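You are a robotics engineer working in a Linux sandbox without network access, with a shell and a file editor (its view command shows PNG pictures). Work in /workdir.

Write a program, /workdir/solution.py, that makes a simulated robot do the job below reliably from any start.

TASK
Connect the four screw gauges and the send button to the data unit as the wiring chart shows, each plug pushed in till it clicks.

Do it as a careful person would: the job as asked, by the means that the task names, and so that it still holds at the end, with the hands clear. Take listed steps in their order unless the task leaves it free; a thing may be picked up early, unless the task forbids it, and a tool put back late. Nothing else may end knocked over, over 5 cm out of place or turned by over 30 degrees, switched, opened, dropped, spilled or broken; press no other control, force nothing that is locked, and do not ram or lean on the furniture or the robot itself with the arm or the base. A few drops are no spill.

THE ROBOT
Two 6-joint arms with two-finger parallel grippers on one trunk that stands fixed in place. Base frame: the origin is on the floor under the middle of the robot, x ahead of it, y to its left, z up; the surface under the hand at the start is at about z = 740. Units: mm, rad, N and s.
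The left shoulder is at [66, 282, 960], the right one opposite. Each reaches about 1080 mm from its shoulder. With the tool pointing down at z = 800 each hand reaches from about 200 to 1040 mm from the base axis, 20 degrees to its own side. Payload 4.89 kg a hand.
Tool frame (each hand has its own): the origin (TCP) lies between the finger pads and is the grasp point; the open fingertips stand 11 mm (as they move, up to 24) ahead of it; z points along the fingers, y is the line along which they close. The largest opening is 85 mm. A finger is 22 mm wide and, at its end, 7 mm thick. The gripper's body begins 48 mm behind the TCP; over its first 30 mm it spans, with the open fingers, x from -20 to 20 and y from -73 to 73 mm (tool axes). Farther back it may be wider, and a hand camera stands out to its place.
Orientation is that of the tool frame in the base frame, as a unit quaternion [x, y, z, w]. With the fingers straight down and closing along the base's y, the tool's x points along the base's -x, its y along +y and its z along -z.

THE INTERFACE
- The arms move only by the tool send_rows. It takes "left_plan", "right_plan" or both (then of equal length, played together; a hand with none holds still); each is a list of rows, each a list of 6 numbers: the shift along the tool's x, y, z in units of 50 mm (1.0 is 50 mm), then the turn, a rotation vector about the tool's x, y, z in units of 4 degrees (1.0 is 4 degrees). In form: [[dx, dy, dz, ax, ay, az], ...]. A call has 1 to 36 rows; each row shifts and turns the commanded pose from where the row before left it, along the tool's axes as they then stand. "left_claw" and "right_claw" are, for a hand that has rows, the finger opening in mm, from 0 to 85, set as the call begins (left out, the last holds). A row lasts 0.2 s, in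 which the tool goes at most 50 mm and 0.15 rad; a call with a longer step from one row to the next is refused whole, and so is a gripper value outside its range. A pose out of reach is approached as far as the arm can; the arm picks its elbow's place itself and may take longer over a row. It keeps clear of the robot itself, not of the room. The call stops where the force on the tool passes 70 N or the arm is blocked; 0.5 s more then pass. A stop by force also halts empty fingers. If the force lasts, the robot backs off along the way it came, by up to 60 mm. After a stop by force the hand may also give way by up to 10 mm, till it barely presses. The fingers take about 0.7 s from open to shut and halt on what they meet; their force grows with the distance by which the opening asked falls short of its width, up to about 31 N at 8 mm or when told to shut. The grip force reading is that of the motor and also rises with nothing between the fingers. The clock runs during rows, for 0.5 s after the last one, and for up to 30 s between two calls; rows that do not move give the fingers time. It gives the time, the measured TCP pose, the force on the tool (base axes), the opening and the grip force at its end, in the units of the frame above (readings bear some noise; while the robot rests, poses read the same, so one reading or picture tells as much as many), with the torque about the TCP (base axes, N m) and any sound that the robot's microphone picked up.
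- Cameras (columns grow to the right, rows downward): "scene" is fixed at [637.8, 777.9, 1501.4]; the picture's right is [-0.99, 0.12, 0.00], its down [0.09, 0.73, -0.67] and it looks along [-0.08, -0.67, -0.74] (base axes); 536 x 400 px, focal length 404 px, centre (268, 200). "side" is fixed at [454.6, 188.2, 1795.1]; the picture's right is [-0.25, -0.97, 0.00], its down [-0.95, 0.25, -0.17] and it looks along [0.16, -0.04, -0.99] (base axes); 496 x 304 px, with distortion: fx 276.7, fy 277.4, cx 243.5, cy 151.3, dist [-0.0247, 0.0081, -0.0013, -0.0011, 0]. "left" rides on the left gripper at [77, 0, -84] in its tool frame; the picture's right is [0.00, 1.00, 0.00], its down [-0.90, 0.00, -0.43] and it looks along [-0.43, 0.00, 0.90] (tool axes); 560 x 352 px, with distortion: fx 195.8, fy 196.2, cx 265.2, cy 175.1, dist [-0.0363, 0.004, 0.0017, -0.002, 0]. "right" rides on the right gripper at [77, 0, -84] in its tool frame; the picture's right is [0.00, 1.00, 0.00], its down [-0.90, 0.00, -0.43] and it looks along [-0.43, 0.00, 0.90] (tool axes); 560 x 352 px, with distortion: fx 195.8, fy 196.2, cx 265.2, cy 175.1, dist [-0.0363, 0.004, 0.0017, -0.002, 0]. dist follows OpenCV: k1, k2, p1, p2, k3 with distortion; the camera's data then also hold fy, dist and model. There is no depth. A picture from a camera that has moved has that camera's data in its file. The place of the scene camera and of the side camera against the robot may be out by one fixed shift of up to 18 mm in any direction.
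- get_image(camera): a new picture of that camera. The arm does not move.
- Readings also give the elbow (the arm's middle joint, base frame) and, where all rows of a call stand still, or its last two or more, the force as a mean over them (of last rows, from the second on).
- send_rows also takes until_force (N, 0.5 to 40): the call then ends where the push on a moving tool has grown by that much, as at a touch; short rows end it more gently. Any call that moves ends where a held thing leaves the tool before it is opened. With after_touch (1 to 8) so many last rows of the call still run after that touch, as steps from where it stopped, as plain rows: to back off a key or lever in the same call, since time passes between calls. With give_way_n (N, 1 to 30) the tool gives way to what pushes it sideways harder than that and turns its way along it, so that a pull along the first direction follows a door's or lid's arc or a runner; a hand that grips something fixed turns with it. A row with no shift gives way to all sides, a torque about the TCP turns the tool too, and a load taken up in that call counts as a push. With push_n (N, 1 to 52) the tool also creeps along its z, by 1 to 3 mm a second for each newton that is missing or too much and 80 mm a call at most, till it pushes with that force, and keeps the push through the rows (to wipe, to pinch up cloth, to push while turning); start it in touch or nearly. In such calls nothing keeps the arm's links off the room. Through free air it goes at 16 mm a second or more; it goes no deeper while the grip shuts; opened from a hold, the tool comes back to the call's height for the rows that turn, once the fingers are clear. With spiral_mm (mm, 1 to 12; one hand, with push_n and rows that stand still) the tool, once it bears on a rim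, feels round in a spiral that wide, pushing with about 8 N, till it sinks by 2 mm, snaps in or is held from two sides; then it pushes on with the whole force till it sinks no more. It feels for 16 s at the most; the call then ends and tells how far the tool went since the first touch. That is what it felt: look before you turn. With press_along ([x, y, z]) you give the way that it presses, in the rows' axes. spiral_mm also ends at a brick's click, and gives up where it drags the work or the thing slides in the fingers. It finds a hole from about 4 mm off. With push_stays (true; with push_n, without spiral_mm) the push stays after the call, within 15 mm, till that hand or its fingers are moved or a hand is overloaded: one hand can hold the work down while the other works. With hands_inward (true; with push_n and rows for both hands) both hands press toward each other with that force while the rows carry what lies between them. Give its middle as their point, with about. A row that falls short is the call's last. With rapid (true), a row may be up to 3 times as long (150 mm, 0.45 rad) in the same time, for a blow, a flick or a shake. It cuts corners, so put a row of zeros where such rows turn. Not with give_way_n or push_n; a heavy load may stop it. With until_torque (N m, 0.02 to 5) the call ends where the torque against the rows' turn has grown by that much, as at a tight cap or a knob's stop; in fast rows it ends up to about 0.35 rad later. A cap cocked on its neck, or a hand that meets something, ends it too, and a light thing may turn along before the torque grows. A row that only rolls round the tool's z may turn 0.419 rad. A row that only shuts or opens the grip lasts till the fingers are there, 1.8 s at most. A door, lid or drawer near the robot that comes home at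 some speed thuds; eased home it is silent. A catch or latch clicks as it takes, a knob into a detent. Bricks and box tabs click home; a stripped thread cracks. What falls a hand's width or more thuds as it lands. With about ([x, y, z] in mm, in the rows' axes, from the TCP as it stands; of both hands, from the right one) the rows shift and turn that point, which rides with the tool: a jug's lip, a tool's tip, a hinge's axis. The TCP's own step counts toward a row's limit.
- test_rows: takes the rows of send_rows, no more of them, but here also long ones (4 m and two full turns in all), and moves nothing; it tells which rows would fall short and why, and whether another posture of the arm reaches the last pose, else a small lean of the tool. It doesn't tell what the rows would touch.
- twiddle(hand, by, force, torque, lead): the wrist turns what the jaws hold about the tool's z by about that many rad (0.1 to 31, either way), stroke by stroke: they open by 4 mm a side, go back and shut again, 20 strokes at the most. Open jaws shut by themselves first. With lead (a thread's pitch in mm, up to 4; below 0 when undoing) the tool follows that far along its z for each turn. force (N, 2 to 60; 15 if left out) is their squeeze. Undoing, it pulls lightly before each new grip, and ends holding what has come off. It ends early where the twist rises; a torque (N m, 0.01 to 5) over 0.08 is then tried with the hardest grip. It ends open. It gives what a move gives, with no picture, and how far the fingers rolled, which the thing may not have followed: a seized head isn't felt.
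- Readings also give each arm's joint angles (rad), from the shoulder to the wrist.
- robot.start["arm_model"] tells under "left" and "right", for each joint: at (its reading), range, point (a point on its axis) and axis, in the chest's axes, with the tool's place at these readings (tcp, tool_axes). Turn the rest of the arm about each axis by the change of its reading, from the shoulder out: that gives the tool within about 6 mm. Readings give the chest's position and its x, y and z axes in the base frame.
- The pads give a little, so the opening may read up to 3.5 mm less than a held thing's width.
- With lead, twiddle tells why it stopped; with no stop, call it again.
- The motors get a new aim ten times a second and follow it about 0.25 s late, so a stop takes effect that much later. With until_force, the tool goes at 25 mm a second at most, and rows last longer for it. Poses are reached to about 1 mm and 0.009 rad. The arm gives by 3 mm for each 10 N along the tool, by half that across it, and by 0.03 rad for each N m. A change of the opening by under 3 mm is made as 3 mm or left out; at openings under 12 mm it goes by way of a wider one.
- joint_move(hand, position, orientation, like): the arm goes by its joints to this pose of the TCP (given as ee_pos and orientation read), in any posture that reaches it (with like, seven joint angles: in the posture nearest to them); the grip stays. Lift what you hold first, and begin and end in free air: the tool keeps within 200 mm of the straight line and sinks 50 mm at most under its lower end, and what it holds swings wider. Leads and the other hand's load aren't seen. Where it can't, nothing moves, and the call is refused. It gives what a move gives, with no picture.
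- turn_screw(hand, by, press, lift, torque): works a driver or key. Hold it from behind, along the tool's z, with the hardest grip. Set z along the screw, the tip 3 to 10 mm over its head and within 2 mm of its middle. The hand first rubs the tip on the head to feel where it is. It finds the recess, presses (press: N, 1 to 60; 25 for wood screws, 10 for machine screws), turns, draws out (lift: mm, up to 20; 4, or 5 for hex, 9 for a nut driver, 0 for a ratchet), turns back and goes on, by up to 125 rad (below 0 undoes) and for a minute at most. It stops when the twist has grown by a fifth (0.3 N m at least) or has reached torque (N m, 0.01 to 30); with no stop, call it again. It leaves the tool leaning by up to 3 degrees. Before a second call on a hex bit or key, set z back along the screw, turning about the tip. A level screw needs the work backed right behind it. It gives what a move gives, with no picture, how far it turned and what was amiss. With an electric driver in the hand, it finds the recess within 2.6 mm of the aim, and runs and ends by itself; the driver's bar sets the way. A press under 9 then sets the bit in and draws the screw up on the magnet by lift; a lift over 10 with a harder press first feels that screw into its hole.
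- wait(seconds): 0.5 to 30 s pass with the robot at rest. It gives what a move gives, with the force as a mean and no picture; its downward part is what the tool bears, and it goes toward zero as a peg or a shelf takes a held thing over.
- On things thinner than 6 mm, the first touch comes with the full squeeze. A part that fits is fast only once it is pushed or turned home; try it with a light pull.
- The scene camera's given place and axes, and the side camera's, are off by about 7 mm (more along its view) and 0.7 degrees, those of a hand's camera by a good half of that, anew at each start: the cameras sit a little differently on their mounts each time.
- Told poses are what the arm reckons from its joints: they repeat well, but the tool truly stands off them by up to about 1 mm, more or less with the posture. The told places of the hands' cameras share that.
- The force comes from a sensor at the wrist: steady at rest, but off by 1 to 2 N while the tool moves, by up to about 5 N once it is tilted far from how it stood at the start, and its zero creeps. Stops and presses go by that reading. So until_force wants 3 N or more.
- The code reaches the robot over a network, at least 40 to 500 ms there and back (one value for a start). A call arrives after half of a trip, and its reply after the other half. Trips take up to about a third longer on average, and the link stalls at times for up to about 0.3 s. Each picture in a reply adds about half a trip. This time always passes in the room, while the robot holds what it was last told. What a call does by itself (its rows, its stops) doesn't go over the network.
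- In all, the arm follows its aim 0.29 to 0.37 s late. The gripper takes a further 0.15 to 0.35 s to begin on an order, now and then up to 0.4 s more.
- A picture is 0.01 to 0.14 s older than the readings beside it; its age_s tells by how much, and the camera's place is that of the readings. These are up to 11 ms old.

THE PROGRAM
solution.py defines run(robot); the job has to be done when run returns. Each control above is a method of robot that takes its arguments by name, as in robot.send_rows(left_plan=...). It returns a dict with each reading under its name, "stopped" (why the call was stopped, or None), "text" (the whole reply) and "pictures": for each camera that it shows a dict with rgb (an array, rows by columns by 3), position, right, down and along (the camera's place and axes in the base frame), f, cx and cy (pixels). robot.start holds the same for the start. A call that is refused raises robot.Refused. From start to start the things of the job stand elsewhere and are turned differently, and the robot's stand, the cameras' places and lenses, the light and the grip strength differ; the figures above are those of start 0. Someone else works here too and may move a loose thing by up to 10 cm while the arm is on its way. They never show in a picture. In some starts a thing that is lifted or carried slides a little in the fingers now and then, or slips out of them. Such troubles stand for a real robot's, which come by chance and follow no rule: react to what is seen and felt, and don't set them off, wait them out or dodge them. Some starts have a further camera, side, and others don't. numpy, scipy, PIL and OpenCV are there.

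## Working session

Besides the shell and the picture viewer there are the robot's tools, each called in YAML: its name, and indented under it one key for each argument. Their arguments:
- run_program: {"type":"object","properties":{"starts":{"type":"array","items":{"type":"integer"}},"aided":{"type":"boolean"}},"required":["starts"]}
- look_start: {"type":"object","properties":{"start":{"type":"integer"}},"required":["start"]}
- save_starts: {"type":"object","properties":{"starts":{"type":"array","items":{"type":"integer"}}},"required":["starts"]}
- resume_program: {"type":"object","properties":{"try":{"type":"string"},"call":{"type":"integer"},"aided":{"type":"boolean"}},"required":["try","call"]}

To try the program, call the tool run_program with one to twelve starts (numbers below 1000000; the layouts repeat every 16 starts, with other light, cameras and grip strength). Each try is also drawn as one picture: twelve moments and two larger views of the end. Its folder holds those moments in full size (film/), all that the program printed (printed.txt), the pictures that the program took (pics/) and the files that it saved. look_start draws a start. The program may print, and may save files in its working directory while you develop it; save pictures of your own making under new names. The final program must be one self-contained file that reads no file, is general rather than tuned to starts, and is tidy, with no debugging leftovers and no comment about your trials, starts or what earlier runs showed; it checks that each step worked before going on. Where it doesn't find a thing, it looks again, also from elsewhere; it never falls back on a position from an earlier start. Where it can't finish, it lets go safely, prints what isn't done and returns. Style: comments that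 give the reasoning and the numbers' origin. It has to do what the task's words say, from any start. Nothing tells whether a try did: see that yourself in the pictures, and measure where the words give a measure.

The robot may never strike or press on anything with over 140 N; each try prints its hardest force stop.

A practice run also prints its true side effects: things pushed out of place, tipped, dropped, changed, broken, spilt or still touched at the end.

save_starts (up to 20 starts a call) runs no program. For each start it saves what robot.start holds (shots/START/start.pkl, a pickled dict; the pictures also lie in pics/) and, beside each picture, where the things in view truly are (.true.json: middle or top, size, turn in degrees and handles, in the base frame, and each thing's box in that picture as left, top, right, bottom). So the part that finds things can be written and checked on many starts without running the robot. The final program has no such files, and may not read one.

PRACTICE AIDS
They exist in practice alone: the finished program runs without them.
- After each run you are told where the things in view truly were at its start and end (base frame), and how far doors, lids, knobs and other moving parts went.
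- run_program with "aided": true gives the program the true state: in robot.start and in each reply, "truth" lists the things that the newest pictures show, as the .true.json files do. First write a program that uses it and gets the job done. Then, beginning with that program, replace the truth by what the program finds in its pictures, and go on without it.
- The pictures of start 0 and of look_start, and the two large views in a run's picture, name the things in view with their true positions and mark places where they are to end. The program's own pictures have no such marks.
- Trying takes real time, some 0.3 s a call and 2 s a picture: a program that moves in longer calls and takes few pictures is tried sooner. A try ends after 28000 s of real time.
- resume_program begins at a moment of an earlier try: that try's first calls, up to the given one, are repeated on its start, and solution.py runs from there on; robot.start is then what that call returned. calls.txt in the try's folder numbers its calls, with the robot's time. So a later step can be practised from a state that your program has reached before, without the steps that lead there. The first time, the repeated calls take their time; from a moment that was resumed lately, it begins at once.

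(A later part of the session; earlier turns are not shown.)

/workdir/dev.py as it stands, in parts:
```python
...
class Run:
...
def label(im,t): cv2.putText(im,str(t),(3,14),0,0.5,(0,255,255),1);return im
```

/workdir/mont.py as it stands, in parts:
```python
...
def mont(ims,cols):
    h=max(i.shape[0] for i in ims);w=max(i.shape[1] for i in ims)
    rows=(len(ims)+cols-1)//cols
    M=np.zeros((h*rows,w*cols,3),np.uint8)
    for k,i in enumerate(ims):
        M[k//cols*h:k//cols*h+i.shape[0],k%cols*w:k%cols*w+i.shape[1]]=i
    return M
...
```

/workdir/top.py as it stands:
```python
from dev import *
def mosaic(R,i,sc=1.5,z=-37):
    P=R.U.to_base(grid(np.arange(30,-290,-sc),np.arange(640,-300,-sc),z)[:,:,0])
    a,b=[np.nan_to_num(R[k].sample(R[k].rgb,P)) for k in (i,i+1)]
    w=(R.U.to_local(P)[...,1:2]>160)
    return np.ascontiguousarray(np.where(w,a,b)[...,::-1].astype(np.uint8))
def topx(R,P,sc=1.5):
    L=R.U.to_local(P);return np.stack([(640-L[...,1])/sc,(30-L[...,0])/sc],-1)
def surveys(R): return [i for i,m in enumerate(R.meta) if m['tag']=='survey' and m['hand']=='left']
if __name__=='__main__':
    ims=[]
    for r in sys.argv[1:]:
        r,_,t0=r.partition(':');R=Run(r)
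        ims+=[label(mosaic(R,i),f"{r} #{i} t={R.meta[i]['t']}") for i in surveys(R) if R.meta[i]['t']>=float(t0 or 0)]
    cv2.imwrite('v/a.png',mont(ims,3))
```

run_program:
  starts: [70,69,71,73,76,79,66,68,86,85]
  aided: true

```text
start 70: the program ran to its end; ended at 714 s after 307 calls; force stops 0; side effects: none; picture: runs/026_start70/film.png
truly, at the start (base frame, mm): red lead middle [752.0, 248.0, 743.0]; red plug middle [750.0, 501.0, 748.0], turned -96.0 degrees; red plug middle [760.0, -3.0, 748.0], turned -100.0 degrees; blue lead middle [733.0, 193.0, 744.0]; blue plug middle [709.0, 454.0, 748.0], turned -122.0 degrees; blue plug middle [777.0, -64.0, 748.0], turned -21.0 degrees; yellow lead middle [592.0, 160.0, 743.0]; yellow plug middle [598.0, 354.0, 748.0], turned -110.0 degrees; yellow plug middle [586.0, -34.0, 748.0], turned -39.0 degrees; white lead middle [744.0, 125.0, 744.0]; white plug middle [774.0, 322.0, 748.0], turned 8.0 degrees; white plug middle [707.0, -73.0, 748.0], turned -157.0 degrees; black lead middle [715.0, -261.0, 743.0]; black plug middle [720.0, -159.0, 748.0], turned 74.0 degrees
truly, at the end (base frame, mm): red lead middle [721.0, 186.0, 765.0]; red plug middle [794.0, 380.0, 785.0], turned -90.0 degrees; red plug middle [793.0, -11.0, 784.0], turned -30.0 degrees; blue lead middle [722.0, 111.0, 767.0]; blue plug middle [794.0, 310.0, 785.0], turned 41.0 degrees; blue plug middle [794.0, -99.0, 785.0], turned 47.0 degrees; yellow lead middle [703.0, 133.0, 768.0]; yellow plug middle [794.0, 240.0, 785.0], turned 85.0 degrees; yellow plug middle [794.0, 33.0, 785.0], turned 63.0 degrees; white lead middle [711.0, 41.0, 770.0]; white plug middle [794.0, 170.0, 785.0], turned 64.0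 degrees; white plug middle [794.0, -55.0, 785.0], turned 48.0 degrees; black lead middle [722.0, -207.0, 755.0]; black plug middle [796.0, -143.0, 785.0], turned -128.0 degrees; wiring chart middle [1106.0, -69.0, 908.0], turned -87.0 degrees
Trying again, as the fingers did not close on the white plug alone.
Trying again, as the red plug did not click.
All plugs clicked and are seen to sit in their sockets.
t 713.5 pics 75 pushes 34 shifts 5 tries [1, 1, 1, 1, 1, 2, 1, 1, 1] cpu 135

start 69: the program ran to its end; ended at 655 s after 269 calls; force stops 0; side effects: none; picture: runs/026_start69/film.png
truly, at the start (base frame, mm): red lead middle [806.0, 182.0, 743.0]; red plug middle [751.0, 429.0, 748.0], turned -77.0 degrees; red plug middle [860.0, -66.0, 748.0], turned -72.0 degrees; blue lead middle [862.0, 119.0, 743.0]; blue plug middle [879.0, 381.0, 748.0], turned -82.0 degrees; blue plug middle [843.0, -143.0, 748.0], turned -95.0 degrees; yellow lead middle [673.0, 29.0, 743.0]; yellow plug middle [657.0, 222.0, 748.0], turned -103.0 degrees; yellow plug middle [688.0, -164.0, 748.0], turned -32.0 degrees; white lead middle [867.0, 37.0, 744.0]; white plug middle [854.0, 241.0, 748.0], turned -80.0 degrees; white plug middle [883.0, -166.0, 748.0], turned -88.0 degrees; black lead middle [814.0, -342.0, 743.0]; black plug middle [786.0, -255.0, 748.0], turned 52.0 degrees
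truly, at the end (base frame, mm): red lead middle [816.0, 138.0, 760.0]; red plug middle [894.0, 330.0, 785.0], turned 79.0 degrees; red plug middle [894.0, -61.0, 785.0], turned -118.0 degrees; blue lead middle [827.0, 59.0, 769.0]; blue plug middle [894.0, 260.0, 785.0], turned 90.0 degrees; blue plug middle [894.0, -149.0, 785.0], turned 172.0 degrees; yellow lead middle [803.0, 83.0, 769.0]; yellow plug middle [894.0, 190.0, 785.0], turned 113.0 degrees; yellow plug middle [894.0, -17.0, 785.0], turned 5.0 degrees; white lead middle [802.0, 7.0, 760.0]; white plug middle [894.0, 120.0, 785.0], turned 44.0 degrees; white plug middle [894.0, -105.0, 785.0], turned 59.0 degrees; black lead middle [820.0, -255.0, 763.0]; black plug middle [896.0, -193.0, 785.0], turned -171.0 degrees; wiring chart middle [1170.0, -96.0, 908.0], turned -107.0 degrees
All plugs clicked and are seen to sit in their sockets.
t 653.6 pics 71 pushes 23 shifts 3 tries [1, 2, 1, 1, 1, 1, 1, 2, 1] cpu 131

start 71: the program ran to its end; ended at 617 s after 260 calls; force stops 0; side effects: none; picture: runs/026_start71/film.png
truly, at the start (base frame, mm): red lead middle [477.0, 191.0, 743.0]; red plug middle [466.0, 444.0, 748.0], turned -88.0 degrees; red plug middle [488.0, -63.0, 748.0], turned -78.0 degrees; blue lead middle [645.0, 297.0, 744.0]; blue plug middle [593.0, 551.0, 748.0], turned -130.0 degrees; blue plug middle [681.0, 40.0, 748.0], turned -10.0 degrees; yellow lead middle [516.0, 270.0, 743.0]; yellow plug middle [507.0, 463.0, 748.0], turned -106.0 degrees; yellow plug middle [524.0, 76.0, 748.0], turned -34.0 degrees; white lead middle [639.0, 157.0, 744.0]; white plug middle [610.0, 357.0, 748.0], turned 2.0 degrees; white plug middle [678.0, -41.0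, 748.0], turned -153.0 degrees; black lead middle [601.0, -162.0, 743.0]; black plug middle [580.0, -57.0, 748.0], turned 92.0 degrees
truly, at the end (base frame, mm): red lead middle [611.0, 280.0, 767.0]; red plug middle [694.0, 480.0, 785.0], turned -95.0 degrees; red plug middle [694.0, 89.0, 785.0], turned 111.0 degrees; blue lead middle [616.0, 205.0, 760.0]; blue plug middle [694.0, 410.0, 785.0], turned -96.0 degrees; blue plug middle [694.0, 1.0, 785.0], turned 151.0 degrees; yellow lead middle [608.0, 245.0, 764.0]; yellow plug middle [694.0, 340.0, 785.0], turned 96.0 degrees; yellow plug middle [694.0, 133.0, 785.0], turned 103.0 degrees; white lead middle [604.0, 154.0, 760.0]; white plug middle [694.0, 270.0, 785.0], turned 121.0 degrees; white plug middle [693.0, 45.0, 785.0], turned -21.0 degrees; black lead middle [621.0, -107.0, 758.0]; black plug middle [696.0, -43.0, 785.0], turned 157.0 degrees; wiring chart middle [987.0, 65.0, 908.0], turned -86.0 degrees
Trying again, as the white plug did not click.
All plugs clicked and are seen to sit in their sockets.
t 616.1 pics 66 pushes 32 shifts 2 tries [1, 1, 1, 1, 1, 1, 2, 1, 1] cpu 70

start 73: the program ran to its end; ended at 465 s after 217 calls; force stops 0; side effects: none; picture: runs/026_start73/film.png
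truly, at the start (base frame, mm): red lead middle [662.0, 90.0, 743.0]; red plug middle [683.0, 337.0, 748.0], turned -95.0 degrees; red plug middle [639.0, -155.0, 748.0], turned -97.0 degrees; blue lead middle [655.0, 183.0, 744.0]; blue plug middle [639.0, 446.0, 748.0], turned -70.0 degrees; blue plug middle [669.0, -80.0, 748.0], turned -88.0 degrees; yellow lead middle [519.0, 250.0, 744.0]; yellow plug middle [508.0, 443.0, 748.0], turned -86.0 degrees; yellow plug middle [546.0, 60.0, 748.0], turned -75.0 degrees; white lead middle [511.0, 102.0, 744.0]; white plug middle [473.0, 296.0, 748.0], turned -89.0 degrees; white plug middle [513.0, -100.0, 748.0], turned -9.0 degrees; black lead middle [595.0, -226.0, 743.0]; black plug middle [552.0, -131.0, 748.0], turned 98.0 degrees; wiring chart middle [963.0, -60.0, 908.0], turned -94.0 degrees
truly, at the end (base frame, mm): red lead middle [618.0, 234.0, 759.0]; red plug middle [694.0, 430.0, 785.0], turned 118.0 degrees; red plug middle [694.0, 39.0, 785.0], turned 77.0 degrees; blue lead middle [617.0, 155.0, 758.0]; blue plug middle [694.0, 360.0, 785.0], turned 162.0 degrees; blue plug middle [694.0, -49.0, 785.0], turned -126.0 degrees; yellow lead middle [603.0, 180.0, 769.0]; yellow plug middle [694.0, 290.0, 785.0], turned 149.0 degrees; yellow plug middle [694.0, 83.0, 785.0], turned -8.0 degrees; white lead middle [600.0, 104.0, 766.0]; white plug middle [694.0, 220.0, 785.0], turned 131.0 degrees; white plug middle [694.0, -5.0, 785.0], turned 51.0 degrees; black lead middle [620.0, -156.0, 760.0]; black plug middle [696.0, -93.0, 785.0], turned 92.0 degrees; wiring chart middle [963.0, -60.0, 908.0], turned -94.0 degrees
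All plugs clicked and are seen to sit in their sockets.
t 464.4 pics 62 pushes 18 shifts 2 tries [1, 1, 1, 1, 1, 1, 1, 1, 1] cpu 72

start 76: the program ran to its end; ended at 489 s after 239 calls; force stops 0; side effects: none; picture: runs/026_start76/film.png
truly, at the start (base frame, mm): red lead middle [572.0, 104.0, 743.0]; red plug middle [568.0, 358.0, 748.0], turned 93.0 degrees; red plug middle [544.0, -147.0, 748.0], turned 65.0 degrees; blue lead middle [628.0, -7.0, 743.0]; blue plug middle [689.0, 250.0, 748.0], turned -89.0 degrees; blue plug middle [566.0, -263.0, 748.0], turned -97.0 degrees; yellow lead middle [607.0, 184.0, 743.0]; yellow plug middle [650.0, 373.0, 748.0], turned 80.0 degrees; yellow plug middle [560.0, -4.0, 748.0], turned 85.0 degrees; white lead middle [717.0, 53.0, 743.0]; white plug middle [733.0, 256.0, 748.0], turned -83.0 degrees; white plug middle [701.0, -150.0, 748.0], turned -87.0 degrees; black lead middle [648.0, -307.0, 743.0]; black plug middle [625.0, -200.0, 748.0], turned 95.0 degrees
truly, at the end (base frame, mm): red lead middle [665.0, 133.0, 763.0]; red plug middle [744.0, 330.0, 785.0], turned -33.0 degrees; red plug middle [744.0, -61.0, 785.0], turned 137.0 degrees; blue lead middle [663.0, 54.0, 764.0]; blue plug middle [744.0, 260.0, 785.0], turned 15.0 degrees; blue plug middle [744.0, -149.0, 785.0], turned -106.0 degrees; yellow lead middle [664.0, 96.0, 766.0]; yellow plug middle [744.0, 190.0, 785.0], turned 113.0 degrees; yellow plug middle [744.0, -17.0, 785.0], turned 83.0 degrees; white lead middle [653.0, 2.0, 759.0]; white plug middle [744.0, 120.0, 785.0], turned 63.0 degrees; white plug middle [744.0, -105.0, 785.0], turned -127.0 degrees; black lead middle [671.0, -257.0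, 757.0]; black plug middle [746.0, -193.0, 785.0], turned -146.0 degrees; wiring chart middle [999.0, -314.0, 908.0], turned -89.0 degrees
All plugs clicked and are seen to sit in their sockets.
t 488.2 pics 63 pushes 27 shifts 1 tries [1, 1, 1, 2, 1, 1, 1, 1, 2] cpu 53

start 79: the program ran to its end; ended at 644 s after 271 calls; force stops 0; side effects: none; picture: runs/026_start79/film.png
truly, at the start (base frame, mm): red lead middle [703.0, 396.0, 743.0]; red plug middle [700.0, 649.0, 748.0], turned -90.0 degrees; red plug middle [706.0, 142.0, 748.0], turned -80.0 degrees; blue lead middle [725.0, 282.0, 743.0]; blue plug middle [735.0, 545.0, 748.0], turned -74.0 degrees; blue plug middle [714.0, 18.0, 748.0], turned -84.0 degrees; yellow lead middle [596.0, 369.0, 743.0]; yellow plug middle [584.0, 562.0, 748.0], turned -104.0 degrees; yellow plug middle [609.0, 176.0, 748.0], turned -33.0 degrees; white lead middle [596.0, 191.0, 743.0]; white plug middle [627.0, 393.0, 748.0], turned -88.0 degrees; white plug middle [565.0, -10.0, 748.0], turned -91.0 degrees; black lead middle [649.0, -126.0, 743.0]; black plug middle [606.0, -30.0, 748.0], turned 100.0 degrees
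truly, at the end (base frame, mm): red lead middle [669.0, 334.0, 759.0]; red plug middle [744.0, 530.0, 785.0], turned 85.0 degrees; red plug middle [743.0, 139.0, 786.0], turned 10.0 degrees; blue lead middle [664.0, 255.0, 760.0]; blue plug middle [744.0, 460.0, 785.0], turned -73.0 degrees; blue plug middle [744.0, 51.0, 785.0], turned 105.0 degrees; yellow lead middle [653.0, 283.0, 769.0]; yellow plug middle [744.0, 390.0, 785.0], turned 160.0 degrees; yellow plug middle [744.0, 183.0, 785.0], turned 115.0 degrees; white lead middle [654.0, 192.0, 772.0]; white plug middle [743.0, 320.0, 786.0], turned -178.0 degrees; white plug middle [744.0, 95.0, 785.0], turned -100.0 degrees; black lead middle [670.0, -56.0, 760.0]; black plug middle [746.0, 7.0, 785.0], turned -121.0 degrees; wiring chart middle [993.0, -82.0, 908.0], turned -106.0 degrees
All plugs clicked and are seen to sit in their sockets.
t 642.1 pics 73 pushes 24 shifts 3 tries [1, 1, 1, 3, 1, 1, 2, 1, 1] cpu 80

start 66: the program ran to its end; ended at 875 s after 368 calls; force stops 0; side effects: none; picture: runs/026_start66/film.png
truly, at the start (base frame, mm): red lead middle [629.0, 330.0, 743.0]; red plug middle [615.0, 584.0, 748.0], turned -88.0 degrees; red plug middle [644.0, 77.0, 748.0], turned -77.0 degrees; blue lead middle [661.0, 205.0, 743.0]; blue plug middle [640.0, 468.0, 748.0], turned -67.0 degrees; blue plug middle [681.0, -57.0, 748.0], turned -77.0 degrees; yellow lead middle [478.0, 283.0, 743.0]; yellow plug middle [467.0, 476.0, 748.0], turned -105.0 degrees; yellow plug middle [490.0, 90.0, 748.0], turned -34.0 degrees; white lead middle [600.0, 288.0, 743.0]; white plug middle [594.0, 491.0, 748.0], turned -77.0 degrees; white plug middle [606.0, 84.0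, 748.0], turned -81.0 degrees; black lead middle [609.0, -172.0, 743.0]; black plug middle [593.0, -71.0, 748.0], turned 86.0 degrees
truly, at the end (base frame, mm): red lead middle [625.0, 280.0, 763.0]; red plug middle [694.0, 480.0, 785.0], turned -35.0 degrees; red plug middle [694.0, 89.0, 785.0], turned -96.0 degrees; blue lead middle [623.0, 201.0, 756.0]; blue plug middle [694.0, 410.0, 785.0], turned -80.0 degrees; blue plug middle [694.0, 1.0, 785.0], turned 171.0 degrees; yellow lead middle [601.0, 231.0, 777.0]; yellow plug middle [694.0, 340.0, 785.0], turned -86.0 degrees; yellow plug middle [693.0, 134.0, 785.0], turned 27.0 degrees; white lead middle [600.0, 159.0, 762.0]; white plug middle [693.0, 269.0, 785.0], turned 107.0 degrees; white plug middle [694.0, 45.0, 785.0], turned -177.0 degrees; black lead middle [621.0, -106.0, 758.0]; black plug middle [696.0, -43.0, 785.0], turned -146.0 degrees; wiring chart middle [972.0, 2.0, 908.0], turned -87.0 degrees
Trying again, as the red plug did not click.
Trying again, as no plug shows that can be taken.
Trying again, as no plug shows that can be taken.
Trying again, as no plug shows that can be taken.
Trying again, as no plug shows that can be taken.
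Trying again, as the red plug is not where it was seen.
Trying again, as the fingers did not close on the red plug alone.
Trying again, as the fingers did not close on the red plug alone.
Trying again, as the red plug did not click.
All plugs clicked and are seen to sit in their sockets.
t 873.2 pics 91 pushes 40 shifts 3 tries [1, 1, 2, 1, 1, 5, 1, 1, 1] cpu 73

start 68: the program ran to its end; ended at 374 s after 199 calls; force stops 0; side effects: none; picture: runs/026_start68/film.png
truly, at the start (base frame, mm): red lead middle [651.0, 26.0, 743.0]; red plug middle [655.0, 279.0, 748.0], turned -92.0 degrees; red plug middle [647.0, -228.0, 748.0], turned -81.0 degrees; blue lead middle [750.0, 49.0, 743.0]; blue plug middle [749.0, 312.0, 748.0], turned -71.0 degrees; blue plug middle [751.0, -215.0, 748.0], turned -81.0 degrees; yellow lead middle [576.0, 2.0, 743.0]; yellow plug middle [593.0, 195.0, 748.0], turned -113.0 degrees; yellow plug middle [560.0, -191.0, 748.0], turned -42.0 degrees; white lead middle [706.0, 102.0, 743.0]; white plug middle [705.0, 305.0, 748.0], turned -79.0 degrees; white plug middle [706.0, -102.0, 748.0], turned -82.0 degrees; black lead middle [710.0, -317.0, 743.0]; black plug middle [706.0, -215.0, 748.0], turned 78.0 degrees; wiring chart middle [1090.0, -169.0, 908.0], turned -78.0 degrees
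truly, at the end (base frame, mm): red lead middle [713.0, 134.0, 767.0]; red plug middle [793.0, 329.0, 786.0], turned -172.0 degrees; red plug middle [794.0, -61.0, 785.0], turned -45.0 degrees; blue lead middle [715.0, 55.0, 758.0]; blue plug middle [794.0, 260.0, 785.0], turned 14.0 degrees; blue plug middle [793.0, -149.0, 784.0], turned 98.0 degrees; yellow lead middle [703.0, 83.0, 767.0]; yellow plug middle [794.0, 190.0, 785.0], turned 78.0 degrees; yellow plug middle [794.0, -17.0, 785.0], turned 120.0 degrees; white lead middle [702.0, 3.0, 762.0]; white plug middle [793.0, 120.0, 786.0], turned 162.0 degrees; white plug middle [794.0, -105.0, 785.0], turned -100.0 degrees; black lead middle [721.0, -256.0, 757.0]; black plug middle [796.0, -193.0, 785.0], turned -93.0 degrees; wiring chart middle [1090.0, -169.0, 908.0], turned -78.0 degrees
All plugs clicked and are seen to sit in their sockets.
t 373.7 pics 56 pushes 20 shifts None tries [1, 1, 1, 1, 1, 1, 1, 1, 1] cpu 30

start 86: the program ran to its end; ended at 1125 s after 506 calls; force stops 0; side effects: none; picture: runs/026_start86/film.png
truly, at the start (base frame, mm): red lead middle [752.0, 248.0, 743.0]; red plug middle [750.0, 501.0, 748.0], turned -96.0 degrees; red plug middle [760.0, -3.0, 748.0], turned -100.0 degrees; blue lead middle [733.0, 193.0, 744.0]; blue plug middle [709.0, 454.0, 748.0], turned -122.0 degrees; blue plug middle [777.0, -64.0, 748.0], turned -21.0 degrees; yellow lead middle [592.0, 160.0, 743.0]; yellow plug middle [598.0, 354.0, 748.0], turned -110.0 degrees; yellow plug middle [586.0, -34.0, 748.0], turned -39.0 degrees; white lead middle [744.0, 125.0, 744.0]; white plug middle [774.0, 322.0, 748.0], turned 8.0 degrees; white plug middle [707.0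, -73.0, 748.0], turned -157.0 degrees; black lead middle [715.0, -260.0, 743.0]; black plug middle [720.0, -159.0, 748.0], turned 74.0 degrees
truly, at the end (base frame, mm): red lead middle [740.0, 174.0, 776.0]; red plug middle [794.0, 380.0, 785.0], turned -89.0 degrees; red plug middle [794.0, -11.0, 785.0], turned -91.0 degrees; blue lead middle [726.0, 106.0, 771.0]; blue plug middle [794.0, 310.0, 785.0], turned 179.0 degrees; blue plug middle [794.0, -99.0, 785.0], turned 102.0 degrees; yellow lead middle [748.0, 31.0, 779.0]; yellow plug middle [747.0, 175.0, 753.0], turned -113.0 degrees; white lead middle [737.0, 33.0, 775.0]; white plug middle [791.0, 171.0, 783.0], turned 41.0 degrees; white plug middle [794.0, -55.0, 785.0], turned 105.0 degrees; black lead middle [722.0, -206.0, 755.0]; black plug middle [796.0, -143.0, 785.0], turned 180.0 degrees
Trying again, as the blue plug is not where it was seen.
Trying again, as the fingers did not get round the white plug.
Trying again, as the fingers met something on top of the red plug.
Trying again, as the fingers met something on top of the red plug.
Trying again, as the fingers met something on top of the red plug.
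Trying again, as the fingers met something on top of the red plug.
Trying again, as the fingers did not close on the red cord alone.
Trying again, as the yellow plug is not where it was seen.
Trying again, as the fingers met something on top of the yellow plug.
Trying again, as no plug shows that can be taken.
Trying again, as the fingers met something on top of the yellow plug.
Trying again, as the fingers met something on top of the yellow plug.
Trying again, as the fingers met something on top of the yellow plug.
Trying again, as no plug shows that can be taken.
Trying again, as the fingers met something on top of the yellow plug.
Trying again, as no plug shows that can be taken.
Trying again, as the fingers met something on top of the yellow plug.
Trying again, as no plug shows that can be taken.
Trying again, as no plug shows that can be taken.
Trying again, as no plug shows that can be taken.
Trying again, as the yellow plug is not where it was seen.
Trying again, as no plug shows that can be taken.
Trying again, as no plug shows that can be taken.
Trying again, as no plug shows that can be taken.
Trying again, as the yellow plug is not where it was seen.
Stopped, as too many steps went wrong.
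Not done: yellow plug into socket 3 from the left of the gauges
t 1124.9 pics 146 pushes 29 shifts 11 tries [1, 2, 6, 5, 1, 4, 2, 2, 1] cpu 211

start 85: the program ran to its end; ended at 479 s after 215 calls; force stops 0; side effects: none; picture: runs/026_start85/film.png
truly, at the start (base frame, mm): red lead middle [806.0, 182.0, 743.0]; red plug middle [751.0, 429.0, 748.0], turned -77.0 degrees; red plug middle [860.0, -66.0, 748.0], turned -72.0 degrees; blue lead middle [862.0, 119.0, 743.0]; blue plug middle [879.0, 381.0, 748.0], turned -82.0 degrees; blue plug middle [843.0, -143.0, 748.0], turned -95.0 degrees; yellow lead middle [673.0, 29.0, 743.0]; yellow plug middle [657.0, 222.0, 748.0], turned -103.0 degrees; yellow plug middle [688.0, -164.0, 748.0], turned -32.0 degrees; white lead middle [867.0, 37.0, 744.0]; white plug middle [854.0, 241.0, 748.0], turned -80.0 degrees; white plug middle [883.0, -166.0, 748.0], turned -88.0 degrees; black lead middle [814.0, -342.0, 743.0]; black plug middle [786.0, -255.0, 748.0], turned 52.0 degrees
truly, at the end (base frame, mm): red lead middle [818.0, 134.0, 761.0]; red plug middle [894.0, 330.0, 785.0], turned 140.0 degrees; red plug middle [894.0, -61.0, 785.0], turned -113.0 degrees; blue lead middle [817.0, 55.0, 758.0]; blue plug middle [894.0, 260.0, 785.0], turned 117.0 degrees; blue plug middle [894.0, -149.0, 785.0], turned 149.0 degrees; yellow lead middle [803.0, 83.0, 766.0]; yellow plug middle [894.0, 190.0, 785.0], turned 142.0 degrees; yellow plug middle [894.0, -17.0, 785.0], turned 25.0 degrees; white lead middle [801.0, 4.0, 763.0]; white plug middle [894.0, 120.0, 785.0], turned 135.0 degrees; white plug middle [894.0, -105.0, 785.0], turned 61.0 degrees; black lead middle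 [820.0, -255.0, 762.0]; black plug middle [896.0, -193.0, 785.0], turned -111.0 degrees; wiring chart middle [1170.0, -96.0, 908.0], turned -107.0 degrees
All plugs clicked and are seen to sit in their sockets.
t 478.5 pics 62 pushes 18 shifts 2 tries [1, 1, 1, 1, 1, 1, 1, 1, 1] cpu 71
```

```bash
cd /workdir; python3 - <<'E'
from top import *
R=Run('026_start86');S=surveys(R)
ev=[l for l in open('runs/026_start86/log.txt') if any(k in l for k in('SHIFT','CONNECT','PULL','AGAIN'))]
import re
def what(t):
    e=[l for l in ev if abs(float(l[:6])-t)<0.05]
    return re.sub(r' q0.\d+| -3.0, 0.0|plug into socket|from the left of the','',e[0][7:].strip())[:62] if e else ''
cv2.imwrite('v/a.png',mont([label(mosaic(R,i),f"{R.meta[i]['t']:.0f} {what(R.meta[i]['t'])}") for i in S[:24]],3))
E
```

```text
(no output)
```

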